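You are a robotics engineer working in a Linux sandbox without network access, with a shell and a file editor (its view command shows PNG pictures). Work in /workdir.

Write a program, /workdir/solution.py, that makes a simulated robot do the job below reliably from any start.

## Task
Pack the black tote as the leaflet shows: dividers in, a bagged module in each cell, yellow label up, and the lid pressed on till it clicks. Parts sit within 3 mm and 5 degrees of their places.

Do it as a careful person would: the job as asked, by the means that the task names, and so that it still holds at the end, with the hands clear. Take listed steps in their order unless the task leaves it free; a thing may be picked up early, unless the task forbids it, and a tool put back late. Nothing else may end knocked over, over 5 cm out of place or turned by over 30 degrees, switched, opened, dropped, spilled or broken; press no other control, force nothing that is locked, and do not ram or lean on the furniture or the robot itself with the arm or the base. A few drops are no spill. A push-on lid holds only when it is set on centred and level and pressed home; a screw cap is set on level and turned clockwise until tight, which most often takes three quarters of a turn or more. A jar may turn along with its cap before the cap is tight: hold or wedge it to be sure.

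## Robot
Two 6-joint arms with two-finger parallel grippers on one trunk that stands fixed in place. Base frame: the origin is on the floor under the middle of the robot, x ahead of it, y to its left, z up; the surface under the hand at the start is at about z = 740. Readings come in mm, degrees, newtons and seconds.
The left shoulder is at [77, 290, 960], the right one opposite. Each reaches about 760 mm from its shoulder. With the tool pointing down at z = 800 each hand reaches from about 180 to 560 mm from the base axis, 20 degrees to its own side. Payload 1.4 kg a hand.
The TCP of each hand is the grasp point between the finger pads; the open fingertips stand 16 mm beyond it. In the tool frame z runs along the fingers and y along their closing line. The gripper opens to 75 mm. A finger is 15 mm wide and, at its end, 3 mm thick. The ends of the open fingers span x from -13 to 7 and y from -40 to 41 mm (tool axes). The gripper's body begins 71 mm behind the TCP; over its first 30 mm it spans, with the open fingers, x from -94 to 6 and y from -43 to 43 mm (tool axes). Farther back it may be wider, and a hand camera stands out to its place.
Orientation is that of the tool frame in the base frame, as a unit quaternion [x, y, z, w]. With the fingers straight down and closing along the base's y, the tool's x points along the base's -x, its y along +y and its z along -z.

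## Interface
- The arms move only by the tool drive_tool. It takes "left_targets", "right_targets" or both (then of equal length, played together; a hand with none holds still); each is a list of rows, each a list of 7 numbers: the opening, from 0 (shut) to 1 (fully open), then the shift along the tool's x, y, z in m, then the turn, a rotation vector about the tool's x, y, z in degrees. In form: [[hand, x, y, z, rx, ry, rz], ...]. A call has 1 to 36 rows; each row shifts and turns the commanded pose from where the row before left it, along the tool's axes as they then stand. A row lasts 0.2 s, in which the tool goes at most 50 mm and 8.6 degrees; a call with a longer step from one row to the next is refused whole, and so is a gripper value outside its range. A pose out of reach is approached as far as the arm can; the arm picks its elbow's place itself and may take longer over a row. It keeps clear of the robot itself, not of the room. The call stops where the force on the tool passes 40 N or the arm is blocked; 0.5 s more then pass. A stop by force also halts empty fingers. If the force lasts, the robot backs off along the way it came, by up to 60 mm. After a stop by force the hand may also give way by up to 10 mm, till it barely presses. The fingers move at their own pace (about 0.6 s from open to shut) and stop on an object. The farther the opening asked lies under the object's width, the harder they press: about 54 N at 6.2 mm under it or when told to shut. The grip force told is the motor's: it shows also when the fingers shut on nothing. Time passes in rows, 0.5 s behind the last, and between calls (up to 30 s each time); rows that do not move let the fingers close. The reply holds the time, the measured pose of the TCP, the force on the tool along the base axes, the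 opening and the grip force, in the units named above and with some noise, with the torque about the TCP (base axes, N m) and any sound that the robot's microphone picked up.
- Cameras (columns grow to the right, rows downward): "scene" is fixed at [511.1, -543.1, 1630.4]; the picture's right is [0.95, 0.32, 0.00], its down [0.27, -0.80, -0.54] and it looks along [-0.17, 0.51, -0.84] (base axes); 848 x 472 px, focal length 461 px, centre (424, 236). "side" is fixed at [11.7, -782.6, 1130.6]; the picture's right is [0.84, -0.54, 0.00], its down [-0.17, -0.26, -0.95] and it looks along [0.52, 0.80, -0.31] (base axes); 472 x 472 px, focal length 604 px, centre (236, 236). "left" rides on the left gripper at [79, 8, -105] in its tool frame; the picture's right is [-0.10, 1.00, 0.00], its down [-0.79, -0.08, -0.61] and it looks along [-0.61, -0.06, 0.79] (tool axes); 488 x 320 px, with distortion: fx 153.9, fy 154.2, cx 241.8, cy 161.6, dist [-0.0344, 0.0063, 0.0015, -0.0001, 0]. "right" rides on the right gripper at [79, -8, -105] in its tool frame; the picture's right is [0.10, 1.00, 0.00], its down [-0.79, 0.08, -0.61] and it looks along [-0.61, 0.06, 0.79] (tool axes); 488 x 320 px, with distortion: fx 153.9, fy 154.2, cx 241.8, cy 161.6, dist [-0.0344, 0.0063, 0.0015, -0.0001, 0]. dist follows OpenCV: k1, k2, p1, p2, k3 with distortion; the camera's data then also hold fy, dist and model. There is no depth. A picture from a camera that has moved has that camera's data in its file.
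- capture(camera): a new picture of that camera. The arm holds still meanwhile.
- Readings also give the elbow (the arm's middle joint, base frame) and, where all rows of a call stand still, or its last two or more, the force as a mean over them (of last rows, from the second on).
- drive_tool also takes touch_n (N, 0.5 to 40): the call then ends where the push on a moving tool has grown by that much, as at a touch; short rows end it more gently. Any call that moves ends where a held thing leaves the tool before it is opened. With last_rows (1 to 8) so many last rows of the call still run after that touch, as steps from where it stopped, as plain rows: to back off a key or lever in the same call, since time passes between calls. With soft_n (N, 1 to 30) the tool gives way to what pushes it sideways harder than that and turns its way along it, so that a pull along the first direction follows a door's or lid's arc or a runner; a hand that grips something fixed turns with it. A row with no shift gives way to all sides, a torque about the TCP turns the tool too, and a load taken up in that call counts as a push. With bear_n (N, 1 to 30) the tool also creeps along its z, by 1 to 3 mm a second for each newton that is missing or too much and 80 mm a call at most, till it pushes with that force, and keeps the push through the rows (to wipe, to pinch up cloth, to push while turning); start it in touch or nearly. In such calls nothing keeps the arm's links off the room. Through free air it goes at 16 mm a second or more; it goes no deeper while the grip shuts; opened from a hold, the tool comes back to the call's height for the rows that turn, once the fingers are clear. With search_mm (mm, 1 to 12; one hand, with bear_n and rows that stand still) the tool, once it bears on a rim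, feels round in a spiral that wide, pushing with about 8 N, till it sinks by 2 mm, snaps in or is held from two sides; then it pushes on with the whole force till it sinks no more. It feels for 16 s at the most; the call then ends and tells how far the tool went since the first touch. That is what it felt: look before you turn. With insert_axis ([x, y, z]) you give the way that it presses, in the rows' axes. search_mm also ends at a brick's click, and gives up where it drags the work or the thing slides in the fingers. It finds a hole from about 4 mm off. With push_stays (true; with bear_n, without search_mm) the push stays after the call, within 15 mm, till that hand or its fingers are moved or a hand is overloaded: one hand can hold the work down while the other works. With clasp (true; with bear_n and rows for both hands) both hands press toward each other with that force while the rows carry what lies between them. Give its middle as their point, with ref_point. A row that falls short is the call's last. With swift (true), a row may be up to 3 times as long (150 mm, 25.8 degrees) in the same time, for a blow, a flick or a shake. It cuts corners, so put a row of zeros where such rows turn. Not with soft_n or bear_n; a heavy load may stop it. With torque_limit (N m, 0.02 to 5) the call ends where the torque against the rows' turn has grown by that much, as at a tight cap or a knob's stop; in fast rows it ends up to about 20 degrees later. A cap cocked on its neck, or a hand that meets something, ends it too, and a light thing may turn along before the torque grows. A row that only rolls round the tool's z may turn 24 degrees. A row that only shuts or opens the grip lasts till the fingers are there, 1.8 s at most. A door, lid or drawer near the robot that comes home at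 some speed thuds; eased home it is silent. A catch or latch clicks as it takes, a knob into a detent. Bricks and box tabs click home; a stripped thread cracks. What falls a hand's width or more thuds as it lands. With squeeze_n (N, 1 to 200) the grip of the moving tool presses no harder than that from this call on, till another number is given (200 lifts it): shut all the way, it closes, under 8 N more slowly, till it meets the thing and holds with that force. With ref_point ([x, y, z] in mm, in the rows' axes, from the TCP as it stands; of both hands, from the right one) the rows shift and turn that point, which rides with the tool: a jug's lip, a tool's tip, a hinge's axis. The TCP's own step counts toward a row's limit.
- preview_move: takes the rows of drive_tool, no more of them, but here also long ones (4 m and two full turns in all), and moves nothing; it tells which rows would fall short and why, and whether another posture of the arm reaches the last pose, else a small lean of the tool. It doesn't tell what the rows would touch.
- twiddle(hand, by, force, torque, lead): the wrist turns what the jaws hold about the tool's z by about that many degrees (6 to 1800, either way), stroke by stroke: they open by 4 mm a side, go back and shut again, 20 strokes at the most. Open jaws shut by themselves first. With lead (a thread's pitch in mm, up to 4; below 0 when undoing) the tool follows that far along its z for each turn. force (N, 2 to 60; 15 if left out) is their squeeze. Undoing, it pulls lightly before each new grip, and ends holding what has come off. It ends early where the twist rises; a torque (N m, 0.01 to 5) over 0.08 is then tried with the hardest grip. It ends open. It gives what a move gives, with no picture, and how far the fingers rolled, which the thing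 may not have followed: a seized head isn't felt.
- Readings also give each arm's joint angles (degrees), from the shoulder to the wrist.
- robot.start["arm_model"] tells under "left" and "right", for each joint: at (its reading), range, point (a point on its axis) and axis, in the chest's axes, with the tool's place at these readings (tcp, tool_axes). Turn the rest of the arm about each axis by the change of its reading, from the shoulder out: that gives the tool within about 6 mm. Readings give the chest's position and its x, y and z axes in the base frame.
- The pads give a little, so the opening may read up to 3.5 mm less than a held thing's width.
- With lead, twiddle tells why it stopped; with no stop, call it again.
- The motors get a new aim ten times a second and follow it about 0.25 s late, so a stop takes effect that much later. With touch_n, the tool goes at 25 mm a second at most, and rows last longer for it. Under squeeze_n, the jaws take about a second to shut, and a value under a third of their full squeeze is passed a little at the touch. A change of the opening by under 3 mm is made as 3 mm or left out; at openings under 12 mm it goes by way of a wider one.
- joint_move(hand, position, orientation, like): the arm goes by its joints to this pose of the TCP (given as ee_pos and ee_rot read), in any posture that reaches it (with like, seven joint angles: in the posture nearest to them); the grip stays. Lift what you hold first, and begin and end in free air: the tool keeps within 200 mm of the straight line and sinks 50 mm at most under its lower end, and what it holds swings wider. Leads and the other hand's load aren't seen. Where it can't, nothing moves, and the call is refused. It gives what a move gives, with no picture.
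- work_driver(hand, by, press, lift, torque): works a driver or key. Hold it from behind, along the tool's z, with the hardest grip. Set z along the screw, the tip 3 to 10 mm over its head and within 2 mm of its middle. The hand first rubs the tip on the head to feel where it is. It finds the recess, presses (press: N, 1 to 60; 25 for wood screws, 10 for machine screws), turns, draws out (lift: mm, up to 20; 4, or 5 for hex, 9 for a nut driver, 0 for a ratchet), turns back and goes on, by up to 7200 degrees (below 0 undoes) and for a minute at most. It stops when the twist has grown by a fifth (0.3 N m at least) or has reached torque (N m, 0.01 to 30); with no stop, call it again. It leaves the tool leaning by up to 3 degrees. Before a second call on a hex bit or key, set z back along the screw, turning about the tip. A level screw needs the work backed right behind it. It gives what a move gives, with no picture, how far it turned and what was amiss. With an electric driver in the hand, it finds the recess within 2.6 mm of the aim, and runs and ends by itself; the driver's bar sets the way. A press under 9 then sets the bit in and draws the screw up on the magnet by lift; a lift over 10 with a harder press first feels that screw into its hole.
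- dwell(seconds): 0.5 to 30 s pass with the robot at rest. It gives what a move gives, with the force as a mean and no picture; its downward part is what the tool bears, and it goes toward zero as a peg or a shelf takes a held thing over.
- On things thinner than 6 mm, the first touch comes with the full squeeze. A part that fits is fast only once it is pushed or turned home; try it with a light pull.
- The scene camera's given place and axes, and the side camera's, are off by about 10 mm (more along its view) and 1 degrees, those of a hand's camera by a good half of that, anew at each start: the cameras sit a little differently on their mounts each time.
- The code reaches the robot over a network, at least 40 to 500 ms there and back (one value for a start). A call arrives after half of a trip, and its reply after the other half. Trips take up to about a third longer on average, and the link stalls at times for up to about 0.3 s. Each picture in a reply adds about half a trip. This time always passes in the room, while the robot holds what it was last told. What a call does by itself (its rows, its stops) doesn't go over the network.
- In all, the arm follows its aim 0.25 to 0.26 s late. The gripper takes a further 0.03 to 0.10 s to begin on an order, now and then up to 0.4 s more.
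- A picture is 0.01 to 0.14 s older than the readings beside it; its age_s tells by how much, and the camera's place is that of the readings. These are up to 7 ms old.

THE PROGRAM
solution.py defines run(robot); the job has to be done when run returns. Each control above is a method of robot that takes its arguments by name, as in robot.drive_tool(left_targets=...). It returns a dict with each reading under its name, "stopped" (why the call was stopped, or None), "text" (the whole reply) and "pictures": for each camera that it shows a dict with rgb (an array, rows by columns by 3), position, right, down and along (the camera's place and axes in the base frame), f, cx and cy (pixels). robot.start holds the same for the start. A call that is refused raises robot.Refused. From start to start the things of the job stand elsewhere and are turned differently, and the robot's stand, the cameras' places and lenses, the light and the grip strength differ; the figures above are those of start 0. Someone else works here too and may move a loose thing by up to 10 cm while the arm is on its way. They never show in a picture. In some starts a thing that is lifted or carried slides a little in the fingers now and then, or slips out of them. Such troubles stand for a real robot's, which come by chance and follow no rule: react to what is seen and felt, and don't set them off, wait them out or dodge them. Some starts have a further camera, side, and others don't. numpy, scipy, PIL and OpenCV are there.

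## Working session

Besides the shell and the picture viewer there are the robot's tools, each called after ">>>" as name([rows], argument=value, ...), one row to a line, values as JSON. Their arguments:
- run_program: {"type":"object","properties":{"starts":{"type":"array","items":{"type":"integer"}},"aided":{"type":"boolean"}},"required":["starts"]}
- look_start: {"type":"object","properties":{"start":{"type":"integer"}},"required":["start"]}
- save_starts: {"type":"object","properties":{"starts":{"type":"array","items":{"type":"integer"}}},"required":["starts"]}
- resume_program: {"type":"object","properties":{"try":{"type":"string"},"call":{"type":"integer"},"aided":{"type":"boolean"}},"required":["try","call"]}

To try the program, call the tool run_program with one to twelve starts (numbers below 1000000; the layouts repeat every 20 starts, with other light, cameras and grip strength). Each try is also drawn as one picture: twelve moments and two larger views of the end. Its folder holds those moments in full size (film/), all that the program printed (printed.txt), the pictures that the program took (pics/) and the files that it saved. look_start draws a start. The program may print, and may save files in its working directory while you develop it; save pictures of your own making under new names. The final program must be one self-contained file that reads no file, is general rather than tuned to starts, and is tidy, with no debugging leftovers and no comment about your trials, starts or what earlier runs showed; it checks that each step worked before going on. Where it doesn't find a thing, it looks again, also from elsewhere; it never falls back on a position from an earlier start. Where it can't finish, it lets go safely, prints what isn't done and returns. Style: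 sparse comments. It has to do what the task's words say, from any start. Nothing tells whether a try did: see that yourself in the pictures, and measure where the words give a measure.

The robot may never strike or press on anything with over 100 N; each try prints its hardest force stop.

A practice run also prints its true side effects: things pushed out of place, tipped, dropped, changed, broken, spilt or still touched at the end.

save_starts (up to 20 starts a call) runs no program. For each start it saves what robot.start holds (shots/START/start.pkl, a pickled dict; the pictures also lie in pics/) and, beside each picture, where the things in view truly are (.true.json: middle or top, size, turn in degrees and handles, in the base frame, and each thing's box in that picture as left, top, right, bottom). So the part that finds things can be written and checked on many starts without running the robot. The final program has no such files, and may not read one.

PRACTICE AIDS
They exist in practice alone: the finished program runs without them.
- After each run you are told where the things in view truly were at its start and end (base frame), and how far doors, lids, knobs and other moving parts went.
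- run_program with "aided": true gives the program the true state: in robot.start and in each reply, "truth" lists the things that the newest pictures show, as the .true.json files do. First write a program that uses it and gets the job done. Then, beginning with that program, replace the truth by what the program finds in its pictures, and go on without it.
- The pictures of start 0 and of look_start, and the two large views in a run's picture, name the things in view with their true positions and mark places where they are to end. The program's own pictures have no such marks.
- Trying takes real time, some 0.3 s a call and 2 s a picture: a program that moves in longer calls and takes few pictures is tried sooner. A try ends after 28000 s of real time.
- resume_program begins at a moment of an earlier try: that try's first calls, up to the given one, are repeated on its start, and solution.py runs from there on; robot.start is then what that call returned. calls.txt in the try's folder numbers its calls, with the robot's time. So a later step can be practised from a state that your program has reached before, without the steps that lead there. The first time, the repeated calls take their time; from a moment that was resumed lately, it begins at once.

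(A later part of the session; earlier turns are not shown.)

```bash
cd /workdir && cat src/d_vision.py src/e_belief.py
```

```text
# ---------------------------------------------------------------- pictures

NOISE = 60 * np.eye(3)


def ramp(x, low, high):
    return np.clip((x - low) / (high - low), 0, 1)


def colour_maps(rgb):
    """How much each pixel looks like each material, from 0 to 1. The gripper's housing gives the neutral grey."""
    neutral = rgb[-35:, 225:262].mean((0, 1)) + 4
    smooth = (cv2.GaussianBlur(rgb, (0, 0), 0.6) + 4) * neutral[1] / neutral
    r, g, b = np.moveaxis(smooth, 2, 0)
    red, blue = np.log(r / g), np.log(b / g)
    mat = ramp(-red, 0.25, 0.55) * ramp(-blue, -0.25, -0.12)
    light = smooth.mean(2) / (np.median(g[mat > 0.9]) if (mat > 0.9).sum() > 500 else 90.0)
    yellow = ramp(-blue, 0.55, 0.8) * ramp(red, -0.2, -0.05) * ramp(-red, -0.5, -0.35) * ramp(light, 0.5, 0.8)
    pink = ramp(red, 0.12, 0.3) * ramp(red + blue, 0.0, 0.2) * ramp(-red, -1.1, -0.85)
    card = ramp(red - blue, 0.08, 0.28) * ramp(-blue, 0.03, 0.14) * ramp(-red - blue, -0.15, -0.03) * (1 - yellow)
    plain = ramp(-np.abs(red), -0.34, -0.1) * ramp(-np.abs(blue), -0.32, -0.14) * (1 - card)
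    by_label = cv2.dilate(yellow, np.ones((7, 7)))
    return {
        'black': plain * ramp(-light, -1.6, -1.2),
        'grey': plain * ramp(light, 0.85, 1.15),
        'finger': ramp(-np.abs(red + 0.06), -0.45, -0.2) * ramp(-np.abs(blue), -0.3, -0.12) * ramp(-light, -1.7, -0.8) * (1 - card),
        'blue': ramp(blue, 0.17, 0.4) * ramp(-red, 0.0, 0.15),
        'card': card * (1 - by_label),
        'bag': np.minimum(1, pink + yellow + card * by_label),
        'card top': card * (1 - by_label) * ramp(np.log(light), -0.9, 0.5),
        'label': yellow,
    }


class View:
    """The newest picture of a hand's camera; it holds till that arm moves."""

    def __init__(self, picture, camera):
        self.camera = camera
        self.focal = np.array([picture['f'], picture.get('fy', picture['f'])], float)
        self.centre = np.array([picture['cx'], picture['cy']], float)
        self.dist = np.array(picture.get('dist', np.zeros(5)), float)
        self.rgb = picture['rgb'].astype(np.float32)
        self.size = np.array(self.rgb.shape[1::-1])
        self.maps = colour_maps(self.rgb)
        self.hidden = {}

    @property
    def T(self):
        return self.camera.T

    def pixels(self, local):
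        xy = local[..., :2] / np.maximum(local[..., 2:], 1e-3)
        x, y = xy[..., 0], xy[..., 1]
        k1, k2, p1, p2, k3 = self.dist
        r2 = np.minimum(x * x + y * y, 6.0)
        radial = 1 + r2 * (k1 + r2 * (k2 + r2 * k3))
        bent = np.stack([x * radial + 2 * p1 * np.clip(x * y, -3, 3) + p2 * r2 * (1 + 2 * x * x / (x * x + y * y + 1e-9)),
                         y * radial + 2 * p2 * np.clip(x * y, -3, 3) + p1 * r2 * (1 + 2 * y * y / (x * x + y * y + 1e-9))], -1)
        return bent * self.focal + self.centre - 0.5

    def slopes(self, local):
        return np.stack([self.pixels(local + 0.01 * axis) - self.pixels(local) for axis in np.eye(3)], -1) * 100

    def project(self, points):
        return self.pixels(apply(inv(self.T), points))

    def rays(self, uv):
        local = np.ones(uv.shape[:-1] + (3,))
        local[..., :2] = (uv - self.centre) / self.focal
        for _ in range(4):
            local[..., :2] += (uv - self.pixels(local)) / self.focal
        return unit(local) @ self.T[:3, :3].T

    def on_plane(self, uv, z):
        rays, eye = self.rays(np.asarray(uv, float)), self.T[:3, 3]
        return eye + rays * ((z - eye[2]) / np.minimum(rays[..., 2:], -1e-3))

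    def sample(self, image, uv, outside=0.0):
        flat = uv.reshape(-1, 2).astype(np.float32)
        rows = -(-len(flat) // 1000) + 1
        grid = np.resize(flat if len(flat) else np.zeros((1, 2), np.float32), (rows, 1000, 2))
        values = cv2.remap(image, grid, None, cv2.INTER_LINEAR, borderValue=(outside,) * 3)
        return values.reshape(rows * 1000, -1)[:len(flat)].reshape(uv.shape[:-1] + image.shape[2:])

    def covered(self, uv, thing=None):
        return self.sample(self.hidden[thing is not None and thing.parent is self.camera.parent], uv, 1.0) > 0.05

    def hide(self, solids, T, margin, in_hand=False):
        """Leaves out what these solids cover: for things in the room and, if asked, for those in the hand."""
        mask = np.zeros(self.rgb.shape[:2], np.uint8)
        for solid in solids:
            local = apply(inv(self.T) @ T, solid.ends)
            local = np.linspace(local[:, 0], local[:, 1], 6).reshape(-1, 3)
            uv = self.pixels(local[local[:, 2] > 5]).clip(-3000, 3000)
            if len(uv) > 2:
                cv2.fillConvexPoly(mask, cv2.convexHull(uv.round().astype(np.int32)), 1)
        disc = cv2.getStructuringElement(cv2.MORPH_ELLIPSE, (2 * margin + 1,) * 2)
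        for key in {False, in_hand}:
            self.hidden[key] = np.maximum(self.hidden[key], cv2.dilate(mask, disc))

    def cast(self, uv, things):
        """The colour and the distance of what the model shows at these pixels."""
        rays, colours = self.rays(uv), np.full(len(uv), '', object)
        nearest = np.full(len(uv), np.inf)
        for thing in things:
            back = inv(thing.T)
            eye, local = apply(back, self.T[:3, 3]), rays @ back[:3, :3].T
            for solid in thing.solids:
                near = np.flatnonzero(local @ (solid.middle - eye) > solid.cone(eye))
                if solid.opaque and len(near):
                    depth = solid.depth(eye, local[near])
                    colours[near[depth < nearest[near]]] = solid.colour
                    nearest[near] = np.minimum(nearest[near], depth)
        return colours, nearest


def outline(view, thing, things, spacing=3.0):
    """Points on the thing's visible outline, with outward normals in the picture."""
    eye, to_camera = apply(inv(thing.T), view.T[:3, 3]), inv(view.T) @ thing.T
    points, normals, colours = [np.zeros((0, 3))], [np.zeros((0, 2))], []
    for solid in thing.solids:
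        if not solid.outline or solid.colour == 'label' and not solid.facing(eye):
            continue
        for a, b in solid.silhouette(eye):
            line = np.linspace(a, b, 24)
            local = apply(to_camera, line)
            uv = view.pixels(local)
            seen = (local[:, 2] > 10) & (np.abs(uv - view.size / 2) < view.size / 2 + 30).all(1)
            run = np.r_[0, np.cumsum(np.linalg.norm(np.diff(uv, axis=0), axis=1) * (seen[1:] & seen[:-1]))]
            if run[-1] < spacing:
                continue
            count = int(run[-1] / spacing)
            share = np.interp((np.arange(count) + 0.5) * run[-1] / count, run, np.linspace(0, 1, 24))
            p = a + share[:, None] * (b - a)
            uv = view.pixels(apply(to_camera, p))
            along = unit(view.pixels(apply(to_camera, p + unit(b - a) * 0.1)) - uv)
            normal = along[:, ::-1] * [1, -1]
            inward = view.pixels(apply(to_camera, p + unit(solid.middle - p) * 0.1)) - uv
            points.append(p)
            normals.append(normal * -np.sign((normal * inward).sum(1, keepdims=True)))
            colours += [solid.colour] * count
    points, normals, colours = np.vstack(points), np.vstack(normals), np.array(colours, object)
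    local = apply(to_camera, points)
    uv = view.pixels(local)
    keep = ~view.covered(uv + 3 * normals, thing) & ~view.covered(uv - 2 * normals, thing)
    points, normals, colours, uv = points[keep], normals[keep], colours[keep], uv[keep]
    distance = np.linalg.norm(local[keep], axis=1)
    _, inner = view.cast(uv - 0.3 * normals, things)
    beside, outer = view.cast(uv + 1.5 * normals, things)
    beyond, _ = view.cast(uv + 3.5 * normals, things)
    alike = np.array([a.startswith(own) or b.startswith(own) for a, b, own in zip(beside, beyond, colours)], bool)
    keep = (inner > distance - 6) & (outer > distance - 4) & ~alike
    return points[keep], normals[keep], colours[keep]


def find_edges(view, thing, uv, normals, colours, reach):
    """Where along each normal the colour ends (pixels), and how clearly."""
    steps = np.arange(-reach - 3, reach + 3.1, 0.5)
    along = normals[:, ::-1] * [1, -1]
    grid = (uv[:, None, None] + steps[None, :, None, None] * normals[:, None, None]
            + np.array([-1.0, 0.0, 1.0])[None, None, :, None] * along[:, None, None])
    member = np.zeros(grid.shape[:2])
    for colour in set(colours):
        member[colours == colour] = view.sample(view.maps[colour], grid[colours == colour]).mean(2)
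    n = len(steps) - 12
    inner = sum(member[:, k:k + n] for k in (2, 3, 4)) / 3
    outer = sum(member[:, k:k + n] for k in (8, 9, 10)) / 3
    blocked = view.covered(grid[:, :, 1], thing)
    score = (inner - outer) * ~(blocked[:, 2:2 + n] | blocked[:, 10:10 + n])
    best = np.argmax(score * (1 - 0.4 * (steps[6:-6] / reach) ** 2), 1)
    rows = np.arange(len(uv))
    window = view.sample(view.rgb, grid).mean(2)[rows[:, None], best[:, None] + np.arange(13)]
    inside, outside = window[:, 1:3].mean(1), window[:, 10:12].mean(1)
    # the mix of channels that tells the two sides apart best, however each is shaded
    noise = NOISE + 0.06 * (inside[:, :, None] * inside[:, None] + outside[:, :, None] * outside[:, None])
    axis = np.linalg.solve(noise, (outside - inside)[..., None])[..., 0]
    rise = np.maximum(np.diff((window * axis[:, None]).sum(2), axis=1), 0)
    rise = np.maximum(rise - 0.35 * rise.max(1, keepdims=True), 0) + 1e-9
    fine = rise @ (np.arange(12) - 5.5) / rise.sum(1) / 2
    return steps[6 + best] + fine, ramp(score[rows, best], 0.2, 0.5)


def contrast(view, uv, normals, colours):
    """For each point of many guessed outlines, how much more of its colour lies inside than outside."""
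    score = np.zeros(uv.shape[:-1], np.float32)
    for colour in set(colours):
        own = colours == colour
        for across, sign in ((-1, 1), (-0.5, 1), (0.5, -1), (1, -1)):
            score[:, own] += sign / 2 * view.sample(view.maps[colour], uv[:, own] + across * normals[own])
    return score


def best_shift(views, thing, things, shifts, spread):
    """The shift, along the room's axes, that best lays the thing's outline on the ends of its colours."""
    score, count = np.zeros(len(shifts)), 0
    for view in views:
        points, normals, colours = outline(view, thing, things, 4.0)
        points = apply(thing.T, points)
        normals = normals * np.maximum(1.5, spread * view.focal[0] / np.linalg.norm(points - view.T[:3, 3], axis=1))[:, None]
        score, count = score + contrast(view, view.project(points + shifts[:, None]), normals, colours).sum(1), count + len(points)
    best = np.argmax(score - 1e-3 * np.linalg.norm(shifts, axis=1))
    return score[best] / (count + 5), shifts[best]


def patches(view, colour, z, radius, known, count):
    """Places at height z with a patch of this colour and size that no known thing accounts for."""
    cell = radius / 8
    grid = np.stack(np.meshgrid(np.arange(120, 760, cell), np.arange(-640, 640, cell), [z], indexing='ij'), -1)[:, :, 0]
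    uv = view.project(grid)
    value = view.sample(view.maps[colour], uv) * ~view.covered(uv)
    lit = value > 0.2
    value[lit] *= view.cast(uv[lit], known)[0] == ''
    score = cv2.GaussianBlur(value, (0, 0), 5) - cv2.GaussianBlur(value, (0, 0), 12)
    peaks = np.argwhere((score == cv2.dilate(score, np.ones((11, 11)))) & (score > 0.05))
    return [grid[i, j] for i, j in sorted(peaks, key=lambda peak: -score[tuple(peak)])[:count]]


def overlap(view, thing, things, colour):
    """The share of the thing's visible area of this colour that the picture bears out, and that area (pixels)."""
    uv = view.project(apply(thing.T, np.vstack([solid.points for solid in thing.solids])))
    low, high = np.clip(uv.min(0), 0, view.size), np.clip(uv.max(0), 0, view.size)
    step = max(1.0, np.sqrt(np.prod(high - low) / 4000))
    uv = np.mgrid[low[0]:high[0]:step, low[1]:high[1]:step].reshape(2, -1).T
    uv = uv[~view.covered(uv, thing)]
    colours, depth = view.cast(uv, [thing])
    uv, depth = uv[colours == colour], depth[colours == colour]
    uv = uv[view.cast(uv, things)[1] > depth - 0.01]
    return view.sample(view.maps[colour], uv).sum() / max(len(uv), 1), len(uv) * step ** 2


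# ---------------------------------------------------------------- estimation

class Belief:
    """One covariance over all that is estimated: six numbers for each member, along its own axes."""

    def __init__(self):
        self.members, self.cov = [], np.zeros((0, 0))

    def columns(self, *members):
        return np.concatenate([6 * self.members.index(member) + np.arange(6) for member in members])

    def add(self, member, sigma):
        if member not in self.members:
            self.members.append(member)
            self.cov = np.pad(self.cov, (0, 6))
        self.fade(member, 0.0, sigma)

    def drop(self, member):
        own = self.columns(member)
        self.cov = np.delete(np.delete(self.cov, own, 0), own, 1)
        self.members.remove(member)

    def fade(self, member, kept, sigma):
        own = self.columns(member)
        self.cov[own] *= kept
        self.cov[:, own] *= kept
        self.cov[own, own] += np.square(sigma)

    def save(self):
        return list(self.members), [member.place for member in self.members], self.cov.copy()

    def restore(self, saved):
        self.members, self.cov = list(saved[0]), saved[2].copy()
        for member, place in zip(*saved[:2]):
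            member.place = place

    def spread(self, thing):
        """The thing's twist along its own axes for each estimated number."""
        rates = np.zeros((6, len(self.cov)))
        if isinstance(thing, Arm):
            from_shoulder = lever(inv(thing.shoulder.place) @ thing.T)
            rates[:, self.columns(thing.sag, thing.offsets, thing.shoulder)] = np.hstack([np.eye(6), thing.jacobian, from_shoulder])
        elif thing is not None:
            rates = lever(thing.place) @ self.spread(thing.parent)
            if thing in self.members:
                rates[:, self.columns(thing)] = np.eye(6)
        return rates

    def motion(self, view, thing, points):
        """Where a thing's points lie before a camera, and how they move with each estimated number."""
        to_camera = inv(view.T) @ thing.T
        local = apply(to_camera, points)
        rates = lever(inv(to_camera)) @ self.spread(thing) - self.spread(view.camera)
        return local, rates[:3] + np.radians(np.cross(local[:, None], np.eye(3))) @ rates[3:]

    def misses(self, view, thing, points, normals, target):
        """Pixels from an outline to the edges, and their rates for each estimated number."""
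        to_camera = inv(view.T) @ thing.T
        local = apply(to_camera, points)
        slope = (normals[:, None] @ view.slopes(local))[:, 0]
        rates = lever(inv(to_camera)) @ self.spread(thing) - self.spread(view.camera)
        return ((target - view.pixels(local)) * normals).sum(1), np.hstack([slope, np.radians(np.cross(local, slope))]) @ rates

    def align(self, view, things, step=3.5):
        """Where the picture is too unsure for the edge fit, tries out the three ways in which it is most so."""
        outlines = [outline(view, thing, things, 5.0) for thing in things]
        moves = [self.motion(view, thing, marks[0]) for thing, marks in zip(things, outlines)]
        local, rates, _, normals, colours = map(np.concatenate, (*zip(*moves), *zip(*outlines)))
        if len(local) < 20:
            return
        values, vectors = np.linalg.eigh(self.cov)
        root = vectors * np.sqrt(np.maximum(values, 0))
        _, pixels, ways = np.linalg.svd((view.slopes(local) @ rates).reshape(-1, len(root)) @ root, full_matrices=False)
        pixels, ways = pixels[:3] / np.sqrt(len(local)), root @ ways[:3].T
        if pixels[0] < step:
            return
        counts = np.minimum(3.2 * pixels / step, [15, 10, 5]).astype(int)
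        guesses = corners(*[np.arange(-n, n + 1) * max(step / size, 3.2 / (n + 1)) for n, size in zip(counts, pixels)])
        score = []
        for some in np.array_split(guesses, len(guesses) // 500 + 1):
            uv = view.pixels(local + np.moveaxis(rates @ ways @ some.T, 2, 0))
            score.extend((contrast(view, uv, 5 * normals, colours) * ~view.covered(uv)).mean(1) - 0.004 * (some ** 2).sum(1))
        trust = (counts > 0) / (1 + (0.7 * step / pixels) ** 2)
        log('align', pixels, guesses[np.argmax(score)], max(score), len(local))  # dev
        self.nudge(ways @ (trust * guesses[np.argmax(score)]))
        self.cov = self.cov - ways * trust @ ways.T

    def nudge(self, step):
        for member, own in zip(self.members, step.reshape(-1, 6)):
            member.nudge(own)

    def fit(self, pairs, things):
        """Corrects all members till, for each pair of a view and a thing, the outline lies on the picture's edges.

        Gives for each thing, and for each view of the room, how many points of outline were met and how many are in view.
        """
        saved, one = self.save(), np.eye(len(self.cov))
        step, normal, reaches, tally = np.zeros(len(one)), 0 * one, {}, {}
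        for _ in range(7):
            marks = {}
            for pair in pairs:
                view, thing = pair
                points, normals, colours = outline(view, thing, things)
                if len(points) < 4:
                    tally.pop(pair, None)
                    continue
                uv = view.project(apply(thing.T, points))
                if pair in reaches:
                    reaches[pair] = max(2, int(0.65 * reaches[pair]))
                else:
                    rates = self.misses(view, thing, points, normals, uv)[1]
                    reaches[pair] = int(np.clip(3 + 2.5 * np.sqrt((rates @ self.cov * rates).sum(1).mean()), 3, 22))
                # the models are true to some tenths of a millimetre, which shows close to the camera
                blur = np.hypot(0.45, 0.25 * view.focal[0] / np.linalg.norm(apply(thing.T, points) - view.T[:3, 3], axis=1))
                offset, weight = find_edges(view, thing, uv, normals, colours, max(reaches[pair], int(3 * blur.mean())))
                marks[pair] = points, normals, uv + offset[:, None] * normals, weight, blur, (colours != 'card top') | (weight > 0.3)
            for tightness in (0.5, 0.25, 0.15):
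                normal, pull = 0 * one, np.zeros(len(one))
                for pair, (points, normals, target, weight, blur, counted) in marks.items():
                    miss, rates = self.misses(*pair, points, normals, target)
                    scale = np.maximum(blur, tightness * reaches[pair])
                    trust = weight / (1 + (miss / scale) ** 2) ** 2 / (4 * scale * blur) / (1 + weight.sum() / 80)
                    normal += rates.T @ (rates * trust[:, None])
                    pull += rates.T @ (trust * miss)
                    tally[pair] = int(((weight > 0.3) & (np.abs(miss) < 2.4 * blur)).sum()), int(counted.sum())
                step = self.cov @ np.linalg.solve(one + normal @ self.cov, pull + normal @ step)
                self.restore(saved)
                self.nudge(step)
            pairs = list(marks)
            if all(reaches[pair] == 2 for pair in pairs):
                break
        self.cov = np.linalg.solve(one + self.cov @ normal, self.cov)
        self.cov = (self.cov + self.cov.T) / 2
        found = collections.defaultdict(lambda: np.zeros(2, int))
        for (view, thing), counts in tally.items():
            found[thing] += counts
            if not isinstance(thing.parent, Arm):
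                found[view] += counts
        return found


def share(found):
    return found[0] / max(found[1], 12)
```

```bash
cd /workdir && cat src/f_arm.py src/g_scene.py
```

```text
# ---------------------------------------------------------------- arms

class Offsets:
    """What the joints truly have beyond their readings."""

    def __init__(self):
        self.place = np.zeros(6)

    def nudge(self, step):
        self.place = self.place + step


class Arm:
    """Moves a tool to true poses, by way of what has been learnt of its readings' errors."""

    SAG = np.array([1.6, 1.6, 1.6, 0.4, 0.4, 0.4])
    PLAY = np.array([0.4, 0.4, 0.3, 0.08, 0.08, 0.08])

    def __init__(self, robot, hand, belief):
        self.robot, self.hand, self.side, self.belief = robot, hand, SIDE[hand], belief
        self.offsets, self.sag, self.camera = Offsets(), Thing(), Thing(parent=self)
        self.fingers = Thing('fingers', parent=self)
        self.nominal = shift(60, 300 * self.side, 960)
        self.shoulder, self.slack = Thing(place=self.nominal), np.zeros(6)
        self.opening, self.held, self.width, self.other, self.clicked = 1.0, None, 0, None, False
        belief.add(self.shoulder, [7, 5, 6, 0.5, 1.4, 0.5])
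        belief.add(self.offsets, [1.0, 1.5, 1.0, 2.3, 1.6, 2.6])
        belief.add(self.sag, self.SAG)
        belief.add(self.camera, [4, 4, 6, 0.5, 0.5, 0.5])
        self.q = self.angles(robot.start)
        self.note(robot.start)
        self.aimed = self.read
        self.mount = self.camera.place = inv(self.read) @ camera_pose(robot.start['pictures'][hand])

    def angles(self, reply):
        return np.delete(reply[self.hand + '_joint angles'], 2)

    def note(self, reply):
        self.reply = reply
        self.read = pose(reply[self.hand + '_ee_pos'], Rotation.from_quat(reply[self.hand + '_ee_rot']).as_matrix())
        self.gap = reply[self.hand + '_finger_gap']
        self.force = np.array(reply[self.hand + '_force'])
        travel = np.linalg.norm(self.angles(reply) - self.q)
        self.slack[0] = np.clip(self.slack[0] - (self.angles(reply) - self.q)[0], -0.11, 0.11)
        self.q = self.angles(reply)
        if travel > 0.15:
            kept = np.exp(-travel / 120)
            self.sag.place = pose(*(kept * twist(self.sag.place)).reshape(2, 3))
            self.belief.fade(self.sag, kept, np.hypot(self.SAG * np.sqrt(1 - kept ** 2), self.PLAY))
        self.bare, self.solved = inv(forward(self.side, self.q)[0]), None
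        self.fingers.solids = finger_pair(self.gap)

    @property
    def T(self):
        if self.solved is not self.offsets.place:
            self.solved = self.offsets.place
            self.chain, self.jacobian = forward(self.side, self.q + self.solved + self.slack)
        return self.shoulder.place @ inv(self.nominal) @ self.read @ self.bare @ self.chain @ self.sag.place

    def joints_for(self, T):
        T = self.nominal @ inv(self.shoulder.place) @ T @ inv(self.sag.place)
        return inverse(self.side, T) - self.offsets.place - self.slack

    def margin(self, T):
        return leeway_of(self.joints_for(T))

    def lowest(self, T):
        """The height of the lowest corner of the hand and of what it holds."""
        points = [solid.points for solid in self.fingers.solids + CAMERA + PALM]
        if self.held:
            points.append(apply(self.held.place, self.held.solids[0].points))
        return apply(T, np.vstack(points))[:, 2].min()

    def reading_for(self, T):
        return self.read @ self.bare @ forward(self.side, self.joints_for(T))[0]

    def drive(self, poses, gain=(0.4, 0.4, 0.2), **options):
        """Plays these readings as rows. Tells why the arm stopped early, if it did.

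        Friction leaves the arm a little off its aim; the gain is the share of that which the next move makes up for.
        """
        steps = [twist(inv(a) @ b) for a, b in zip([self.aimed, *poses], poses)]
        rows = [[float(v) for v in (self.opening, *step[:3] / 1000, *step[3:])] for step in steps]
        elbow = self.q[2]
        for first in range(0, len(rows), 36):
            reply = self.robot.drive_tool(**{self.hand + '_targets': rows[first:first + 36]}, **options)
            self.note(reply)
            self.clicked |= bool(re.search('heard:.*(snap|click)', reply['text']))
            stop = reply['stopped'] or 'out of reach' in reply['text']
            if stop:
                break
        # to and from a stretched arm, the hand takes longer to get where it is read
        if min(elbow, self.q[2]) < 50 and abs(elbow - self.q[2]) > 5:
            self.rest(1)
        end = self.read if stop else poses[-1]
        self.aimed = shift(*gain * (self.read - end)[:3, 3]) @ end @ turn(*gain[0] * twist(inv(end) @ self.read)[3:])
        return stop

    @property
    def behind(self):
        """How far the hand is kept above its aim."""
        return self.read[2, 3] - self.aimed[2, 3]

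    def drawn_in(self, reading, margin):
        """A reading, moved toward the shoulder as far as it takes to keep the joints from their limits."""
        heading = np.radians(-self.side * inverse(self.side, reading)[0])
        options = np.repeat(reading[None], 200, 0)
        options[:, :2, 3] -= np.arange(200)[:, None] * [np.cos(heading), np.sin(heading)]
        return options[np.minimum(leeway_of(inverse(self.side, options)), margin).argmax()]

    def path(self, goals, step):
        """Straight lines for the grasp point, as far as the joints allow; nothing dips while the wrist turns."""
        poses = [self.aimed]
        for goal in goals:
            start, end = poses[-1], self.drawn_in(self.reading_for(goal), -1)
            q0, q1 = inverse(self.side, start), inverse(self.side, end)
            a, b = forward(self.side, q0)[0], forward(self.side, q1)[0]
            floor, margin = min(self.lowest(start), self.lowest(end)), min(leeway_of(q0), leeway_of(q1), 10) - 1
            count = 1
            for _ in range(12):
                line = []
                for s in np.arange(1, count + 1) / count:
                    slip = (1 - s) * twist(inv(a) @ start)[3:] + s * twist(inv(b) @ end)[3:]
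                    T = forward(self.side, q0 + s * (q1 - q0))[0] @ turn(*slip)
                    T[:3, 3] = (1 - s) * start[:3, 3] + s * end[:3, 3]
                    line.append(self.drawn_in(shift(z=max(0, floor - self.lowest(T))) @ T, margin))
                moves = np.array([twist(inv(u) @ v) for u, v in zip([start, *line], line)])
                excess = (np.linalg.norm(moves.reshape(-1, 2, 3), axis=2) / [step, min(8, step / 3)]).max()
                if excess <= 1:
                    break
                count = min(int(count * excess) + 1, 150)
            poses += line
        return poses[1:]

    def go(self, *goals, step=40, rest=0, **options):
        poses = self.path(goals, step)
        return self.drive(poses + poses[-1:] * max(rest, len(poses) > 4), **options)

    def settle(self, goal, within=0.7, tries=5):
        """Takes out what friction has left of the way to a pose."""
        for _ in range(tries):
            miss = twist(inv(self.T) @ goal)
            if np.linalg.norm(miss * [1, 1, 0.6, 1.5, 1.5, 1.5]) < within or self.go(goal, step=20, gain=(0.6, 0.6, 0.6)):
                break

    def grip(self, gap, **options):
        self.opening = gap / 75
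        self.drive([self.aimed] * 2, gain=(0, 0, 0), **options)

    @property
    def grip_now(self):
        return Grip(inv(self.held.place), self.width)

    def holds(self, width):
        return abs(self.gap - width + 0.8) < 1.8

    def picture(self):
        return self.masked(View(self.robot.capture(camera=self.hand)['pictures'][self.hand], self.camera))

    def rest(self, seconds=0.5):
        """Lets both arms come to rest, and takes their readings."""
        reply = self.robot.dwell(seconds=seconds)
        self.note(reply)
        self.other.note(reply)

    def masked(self, view):
        view.hidden = {key: np.zeros(view.rgb.shape[:2], np.float32) for key in (False, True)}
        view.hide(PALM, self.T, 3, in_hand=True)
        view.hide(self.fingers.solids, self.T, 2)
        view.hide(self.other.fingers.solids + PALM + CAMERA, self.other.T, 3, in_hand=True)
        if self.held:
            view.hide(self.held.solids, self.held.T, 4)
        return view

    def find_fingers(self, views):
        """Learns from the fingers' outline, before any backgrounds, how the camera sits on the hand."""
        self.camera.place = self.mount
        across, axes = np.arange(-12, 12.1, 2), self.camera.T[:3, :3]
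        shifts = corners(across, across, np.arange(-27, 27.1, 3)) @ axes.T
        best = best_shift([self.masked(view) for view in views], self.fingers, [self.fingers], shifts, 1.5)[1]
        self.camera.place = self.mount @ shift(*-best @ axes)
        self.belief.add(self.camera, [2, 2, 4, 0.5, 0.5, 0.5])
        found = self.belief.fit([(self.masked(view), self.fingers) for view in views], [self.fingers])
        log('fingers', tuple(found[self.fingers]), twist(inv(self.mount) @ self.camera.place))  # dev
        return share(found[self.fingers]) > 0.55


# ---------------------------------------------------------------- what is where

STANDING, LEANING, LOOSE = (1, 1, 0.2, 0.4, 0.1, 0.8), (1, 1, 0.2, 2.5, 0.1, 0.6), (1, 1, 1, 1, 1, 1)
HALF_TURNS = (np.eye(4), turn(x=180))


class Part(Thing):
    """A thing to be packed: how deep, where along it and how hard it is gripped, how far it may drop into its seat, and its play there."""

    def __init__(self, name, solids, size, depth, offsets, squeeze, drop, play, **where):
        super().__init__(name, solids, **where)
        self.size, self.play = np.array(size, float), np.array(play, float)
        self.length, self.thickness, self.height = size
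        self.depth, self.offsets, self.squeeze, self.drop = depth, offsets, squeeze, drop
        self.colour, self.middle = solids[0].colour, shift(z=self.height / 2)
        self.last_seen = None

    @property
    def centre(self):
        return (self.T @ self.middle)[:3, 3]


class Scene:
    def __init__(self, robot):
        self.belief = Belief()
        self.arms = [Arm(robot, hand, self.belief) for hand in SIDE]
        self.arms[0].other, self.arms[1].other = self.arms[::-1]
        self.nest = Thing('nest', NEST, leeway=np.zeros(6))
        self.tote = Thing('tote', TOTE, self.nest)
        self.lid = Part('lid', LID, (192, 12, 37), 20, (0,), 200, 0, (1, 1, 0.5, 0.5, 0.3, 1))
        self.card_holder, self.bag_holder = Thing('divider holder', CARD_HOLDER), Thing('bag holder', BAG_HOLDER)
        self.short, *self.longs = [
            Part(name, card(length), (length, 3, 52), 18, (0, -28, 28, -45, 45, -62, 62)[:count], 200, 2, (0.8, 0.4, 0.2, 0.5, 0.1, 0.25),
                 parent=self.card_holder, place=shift(0, y - 0.2, 6) @ turn(x=lean), leeway=LEANING)
            for name, length, count, y, lean in [('short divider', 119, 5, -54, 3.7)] + [('long divider', 177, 7, y, -3) for y in (-18, 18, 54)]]
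        self.modules = [Part('module', MODULE, (78, 21, 58), 17, (0, -13, 13, -25, 25), 40, 28, (1.5, 1.5, 0.2, 0.4, 0.2, 2),
                             parent=self.bag_holder, place=shift(x, y, 5), leeway=STANDING)
                        for x in (-52, 52) for y in (-81, -27, 27, 81)]
        self.all = [self.nest, self.tote, self.lid, self.card_holder, self.short, *self.longs, self.bag_holder, *self.modules]
        self.colours = {self.lid: 'blue', self.nest: 'black', self.card_holder: 'card', self.bag_holder: 'bag'}

    @property
    def known(self):
        return [thing for thing in self.all if thing in self.belief.members]

    @property
    def top(self):
        """The height of the highest thing on the table."""
        standing = [thing for thing in self.known if not isinstance(thing.parent, Arm)]
        return max([RIM] + [apply(thing.T, solid.points)[:, 2].max() for thing in standing for solid in thing.solids[:2]])

    def contents(self, base):
        inside = [thing for thing in self.all if thing.parent is base]
        return inside + [thing for holder in inside for thing in self.contents(holder)]

    def put(self, thing, parent, place, sigma):
        thing.parent, thing.place = parent, place
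        self.belief.add(thing, sigma)

    def lodge(self, part, parent, place, leeway, doubt=1.0):
        if isinstance(part.parent, Arm):
            part.parent.held = None
        part.leeway = np.array(leeway, float)
        self.put(part, parent, place, doubt * part.leeway)

    def take(self, part, arm, grasp, width):
        """The fingers have shut on a part: it lies flat between them, and is free to slide along them."""
        slip = twist(inv(arm.T) @ part.T @ grasp) * [1, 0, 1, 0, 1, 0]
        across = np.abs(grasp[:3, 1]) > 0.7
        self.lodge(part, arm, pose(slip[:3], slip[3:]) @ inv(grasp), np.r_[np.where(across, 0.1, 2), np.where(across, 2, 0.3)])
        arm.held, arm.width = part, width

    def lose(self, part):
        part.last_seen = part.centre
        self.lodge(part, None, part.T, LOOSE)
        self.belief.drop(part)

    def forget(self, thing):
        for member in {thing, *self.contents(thing)} & set(self.belief.members):
            self.belief.drop(member)

    def fit(self, views, fitted, others=None):
        fingers = [view.camera.parent.fingers for view in views]
        things = list(dict.fromkeys(fingers + fitted + (self.known if others is None else others)))
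        return self.belief.fit([*zip(views, fingers), *itertools.product(views, fitted)], things)

    def correct(self, views):
        for view in views if self.known else ():
            self.belief.align(view, self.known)
        return self.belief.save(), self.fit(views, self.known)

    def read(self, views):
        """Corrects all known things by these pictures, except those that they do not bear out."""
        for thing in self.known:
            self.belief.fade(thing, 1.0, 0.15 * thing.leeway)
        start = self.belief.save()
        prior, found = self.correct(views)
        doubtful = [view for view in views if found[view][1] > 20 and share(found[view]) < 0.6]
        if doubtful:
            first = self.belief.save()
            self.belief.restore(start)
            for view in doubtful:
                self.belief.fade(view.camera.parent.sag, 1.0, 4 * Arm.SAG)
            wider, again = self.correct(views)
            log('doubt', *[(tuple(found[view]), tuple(again[view])) for view in doubtful])  # dev
            if sum(share(again[view]) - share(found[view]) for view in doubtful) > 0.1:
                prior, found = wider, again
            else:
                self.belief.restore(first)
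        for part in [arm.held for arm in self.arms if arm.held]:
            unmoved, slid = self.belief.save(), self.slid(views, part, 14 if share(found[part]) > 0.4 else 36)
            if np.abs(twist(inv(part.place) @ slid)).max() > 1.5:
                before = part.place  # dev
                self.belief.restore(prior)
                self.put(part, part.parent, slid, part.leeway)
                wider, again = self.belief.save(), self.fit(views, self.known)
                if 2 * (again[part] - found[part])[0] - (again[part] - found[part])[1] > 8 + 0.1 * found[part][1]:
                    log('slid', twist(inv(before) @ part.place), tuple(found[part]), tuple(again[part]))  # dev
                    prior, found = wider, again
                else:
                    self.belief.restore(unmoved)
        sound = [thing for thing in self.known if share(found[thing]) > 0.3]
        if any(found[thing][0] > 5 for thing in self.known if thing not in sound):
            self.belief.restore(prior)
            found.update(self.fit(views, sound))
        return found

    def slid(self, views, part, span):
        """The place between the fingers that suits a held part best."""
        place, axes, guesses = part.place, part.parent.T[:3, :3], []
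        steps = np.arange(-span, span + 0.1, 1 if span < 20 else 1.5)
        for angle in (0, *[sign * size for size in (2, 4, 7, 10, 14, 18, 22, 27, 32, 38, 44, 50) if size < 2 * span for sign in (1, -1)]):
            part.place = turn(y=angle) @ place
            score, best = best_shift(views, part, self.known, corners(steps, (0,), steps) @ axes.T, 1.5)
            guesses.append((score - 0.001 * abs(angle), shift(*best @ axes) @ part.place))
        part.place = place
        return max(guesses, key=lambda guess: guess[0])[1]

    def landed(self, views, part):
        """Finds a part, which may have settled anywhere in its play, near its assumed place in the tote."""
        axes = part.T[:3, :3]
        if part in self.modules:
            shifts, doubt = corners(np.arange(-7, 7.1, 0.5), np.arange(-4, 4.1, 0.5), (0,)), part.play
        else:
            shifts, doubt = corners((0,), (0,), np.arange(-1, 9)), np.maximum(part.play, (0, 0, 1.5, 0, 0.7, 0))
        self.put(part, self.tote, part.place @ shift(*best_shift(views, part, self.known, shifts @ axes.T, 1.5)[1] @ axes), doubt)
        return self.fit(views, self.known)

    def search(self, view, base, yaws=np.arange(0, 360, 7.5)):
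        """Looks for a thing, with all that stands in it, anywhere in a picture. Gives its likeliest spot, if any."""
        inside, others = self.contents(base), self.known
        group = Thing('', base.solids + [solid for thing in inside for solid in moved(thing.solids, inv(base.T) @ thing.T)], base)
        colour = self.colours[base]
        points = np.vstack([solid.points for solid in group.solids if solid.colour == colour])
        middle, radius = points.mean(0), np.sqrt(points[:, :2].var(0).sum())
        spots = patches(view, colour, TABLE + middle[2], max(40, 0.75 * radius), others, 2)
        steps, saved, guesses, outcomes = np.arange(-55, 56, 5), self.belief.save(), [], []
        for spot in spots:
            for yaw in yaws:
                base.place = shift(*spot) @ turn(z=yaw) @ shift(*-middle)
                score, best = best_shift([view], group, [group, *others], corners(steps, steps, (0,)), 5)
                guesses.append((score, shift(*best) @ base.place))
            if max(guess[0] for guess in guesses) > 0.5:
                break
        for _, place in sorted(guesses, key=lambda guess: -guess[0])[:4]:
            self.put(base, None, place, [20, 20, 0, 0, 0, 6])
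            found = self.fit([view], [group], others)[group]
            filled = overlap(view, group, [group], colour)[0]
            framed = (np.abs(view.project(apply(base.T, points)) - view.size / 2) < view.size / 2).all(1).mean()
            outcomes.append((filled * found[0] / (found[1] + 15), framed, apply(base.T, middle), self.belief.save()))
            self.belief.restore(saved)
        if not outcomes:
            return None
        score, framed, spot, state = max(outcomes, key=lambda outcome: outcome[0])
        log('search', base.name, score, framed, spot)  # dev
        if score > 0.45 and framed > 0.95:
            self.belief.restore(state)
            if base is self.nest and base.T[1, 0] < 0:
                self.put(base, None, base.place @ turn(z=180), [10, 10, 0, 0, 0, 3])
            for thing in inside:
                self.belief.add(thing, 0.7 * thing.leeway)
        return spot if score > 0.2 else None
```

```bash
cd /workdir && cat src/h_planning.py
```

```text
# ---------------------------------------------------------------- grips and routes

LEANS = np.array(sorted(np.arange(-40, 40.1, 0.25), key=abs))
TILTS = np.array([turn(x=angle) for angle in LEANS])
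FLIPS = (np.eye(4), turn(z=180))
PITCHES = (-40, -30, -20, -10, 0, 10, 20, 28, 35, 43, 50, 58, 66, 74)
RELAY = 16  # the cost of a hand-over; a degree of lean at the seat costs 4


class Grip:
    """The tool's pose in a part's frame, and the width between the fingers."""

    def __init__(self, pose, width, cost=0.0):
        self.pose, self.width, self.cost = pose, width, cost
        self.opening = min(width + 21, 75)


def grips(part):
    """Ways to hold a part: by its faces from any edge or, for when it lies flat, by its edges from a face."""
    length, thickness, height = part.size
    sides = [(np.eye(4), height, part.depth, thickness, part.offsets, PITCHES, 0)]
    if part.colour != 'blue':
        few, depths = (-20, 0, 20, 35, 50), {min(part.depth, thickness - 0.4), 8 if thickness < 8 else 12}
        sides += [(turn(y=180), height, part.depth, thickness, part.offsets, few, 1)]
        sides += [(turn(y=angle), length, part.depth, thickness, (0, -12, 12), few, 1) for angle in (90, -90)]
        sides += [(turn(x=angle), thickness, depth, height, part.offsets, few, 4 - 0.2 * depth) for angle in (90, -90) for depth in depths]
    for side, extent, depth, width, offsets, pitches, cost in sides:
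        for flip, offset, pitch in itertools.product(FLIPS, offsets, pitches):
            tool = turn(y=-pitch) @ DOWN
            tip = apply(tool, [(6.7, 0, 16), (-3.2, 0, 16)])[:, 2].min()
            T = part.middle @ side @ flip @ shift(offset, 0, extent / 2 - depth - tip) @ tool
            yield Grip(T, width, cost + 3 * abs(offset) / length + 0.0015 * (pitch - 10) ** 2)


def leaned(arm, place, grasp, pivot=0.0, margin=1.5):
    """The tool's pose for a part at this place, and the least lean about the part's length that brings it in reach."""
    for tilts in TILTS[:1], TILTS:
        poses = place @ shift(z=pivot) @ tilts @ shift(z=-pivot) @ grasp
        room = np.minimum(arm.margin(poses), margin)
        if room.max() == margin:
            return poses[room.argmax()], abs(LEANS[room.argmax()])
    return poses[room.argmax()], np.inf


def hand_solids(gap):
    return finger_pair(gap) + CAMERA + PALM


@functools.lru_cache(64)
def hand_points(gap, spacing=3):
    solids = finger_pair(gap) + CAMERA + [box((-94, 6), 50, (-101, -68), '')]
    return np.vstack([np.linspace(a, b, int(np.linalg.norm(b - a) / spacing) + 2) for solid in solids for a, b in solid.ends])


def clearance(points, things):
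    gaps = [100]
    for thing in things:
        local = apply(inv(thing.T), points)
        gaps += [solid.distance(local).min() for solid in thing.solids if solid.opaque]
    return min(gaps)


def room(scene, T, gap, but=None):
    """How far a hand at this pose is from the table, the things on it, the leaflet behind the tote and the rack beside it."""
    standing = [thing for thing in scene.known if thing is not but and not isinstance(thing.parent, Arm)]
    return clearance(apply(T, hand_points(gap)), [Thing(solids=SURROUNDINGS, place=shift(*scene.nest.T[:3, 3])), *standing])


def meeting(giver, given, taken):
    """A pose of a part in the air at which two hands can hold it with these grips, each from its own side."""
    for one, other in (given, taken), (taken, given):
        points = apply(other.pose, hand_points(other.opening, 8))
        if clearance(points, [Thing(solids=hand_solids(one.opening), place=one.pose)]) < 8:
            return None
    score = np.zeros(len(MEETINGS))
    for arm, grip in (giver, given), (giver.other, taken):
        poses = MEETINGS @ grip.pose
        outward = (poses @ [0, 0, -200, 1])[:, 1] * arm.side
        score += np.minimum(arm.margin(poses) - 20, 0) + 0.3 * np.minimum(outward - 120, 0) + 3 * np.minimum(-poses[:, 2, 2] - 0.5, 0)
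    return MEETINGS[score.argmax()] if score.max() > -15 else None


MEETINGS = np.array([shift(x, 0, 930) @ pose(rot=rot) for x in (290, 360) for rot in Rotation.random(3000, random_state=0).as_matrix()])


class Planner:
    """Finds the hands and grips that take one of some like parts to a seat with the least lean, touching nothing."""

    def __init__(self, scene, parts, seat, watcher):
        self.scene, self.parts, self.watcher, self.goal = scene, parts, watcher, scene.tote.T @ seat
        self.holder = next((arm for arm in scene.arms if arm.held), None)
        self.grips = list(grips(parts[0]))
        self.pickable, self.placeable, self.meeting = map(functools.cache, (self.pickable, self.placeable, meeting))

    def starts(self):
        """Cost, hand and grip, and part, for all that are in reach."""
        if self.holder:
            yield 0, (self.holder, self.holder.grip_now), self.holder.held
            return
        for arm, grip, part in itertools.product(self.scene.arms, self.grips, self.parts):
            upward = (part.T @ grip.pose)[2]
            if upward[2] < -0.25 and abs(upward[1]) < 0.75:
                T, lean = leaned(arm, shift(z=10) @ part.T, grip.pose, part.height / 2, 3)
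                cost = grip.cost + lean * (6 if part.parent is self.scene.card_holder else 1) + 0.3 * (arm is self.watcher)
                cost += 0.5 * (T[1, 3] * arm.side < 0) + 0.2 * (T[1, 0] * arm.side < 0) + 0.001 * np.hypot(*(T - self.goal)[:2, 3])
                if cost < 60:
                    yield cost, (arm, grip), part

    def ends(self, holds):
        """Cost, hand and grip, and half turns of the part, for all that reach the seat."""
        part, entry = self.parts[0], raised(self.goal, max(RIB_TOP, self.goal[2, 3]))
        for (arm, grip), k in itertools.product(holds, range(2)):
            if grip.pose[2, 3] > part.height - 22 and grip.width == part.thickness:
                T, lean = leaned(arm, entry @ FLIPS[k], grip.pose, 0, 1 if arm is self.holder else 3)
                if lean < 15:
                    yield 4 * lean + 0.15 * max(0, 45 - arm.joints_for(T)[2]), (arm, grip), k

    def pickable(self, hold, part):
        arm, grip = hold
        T, least = leaned(arm, part.T, grip.pose, part.height / 2)[0], 2 if part.thickness > 8 or grip.width < 8 else -2
        return arm is self.holder or all(room(self.scene, T @ shift(z=-back), grip.opening, part) > least for back in (0, 20))

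    def placeable(self, hold, k):
        (arm, grip), part = hold, self.parts[0]
        T = leaned(arm, self.goal @ shift(z=part.drop) @ FLIPS[k], grip.pose, 20)[0]
        return room(self.scene, T, grip.width + 5, part) > (-4 if arm is self.holder else 1)

    def first_sound(self, routes):
        for route in sorted(routes, key=cheapest):
            _, part, holds, k = route
            if (self.pickable(holds[0], part) and self.placeable(holds[-1], k)
                    and all(self.meeting(*given, taken[1]) is not None for given, taken in zip(holds, holds[1:]))):
                return route
        return None

    def route(self):
        """Cost, part, the hands and grips that it passes through, and its half turns at the seat; or None."""
        starts = list(self.starts())
        ends = list(self.ends([*itertools.product(self.scene.arms, self.grips)] + [start[1] for start in starts if self.holder]))
        direct = self.first_sound(
            (first + last + 0.03 * max(0, abs(twist(inv(part.T) @ self.goal @ FLIPS[k])[5]) - 100), part, [start], k)
            for first, start, part in starts for last, end, k in ends if start == end)
        if direct and direct[0] < RELAY or self.parts[0] is self.scene.lid:
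            return direct
        starts, ends = self.shortlist(starts, self.pickable), self.shortlist([(c + hold[1].cost, hold, k) for c, hold, k in ends], self.placeable)
        between = [grip for grip in self.grips if grip.pose[2, 2] > -0.4 and grip.cost < 1.7]
        routes = [direct] if direct else []
        for arm in self.scene.arms:
            routes += [(first + last + RELAY, part, [start, end], k)
                       for first, start, part in starts[arm] for last, end, k in ends[arm.other]]
            routes += [(first + last + 2 * RELAY + grip.cost, part, [start, (arm.other, grip), end], k)
                       for first, start, part in starts[arm][:25] for last, end, k in ends[arm][:25] for grip in between]
        return self.first_sound(routes)

    def shortlist(self, options, sound):
        """For each hand, the cheapest sound option with each grip."""
        kept = {}
        for option in sorted(options, key=cheapest):
            if option[1] not in kept and sound(*option[1:]):
                kept[option[1]] = option
        return {arm: [option for hold, option in kept.items() if hold[0] is arm] for arm in self.scene.arms}
```

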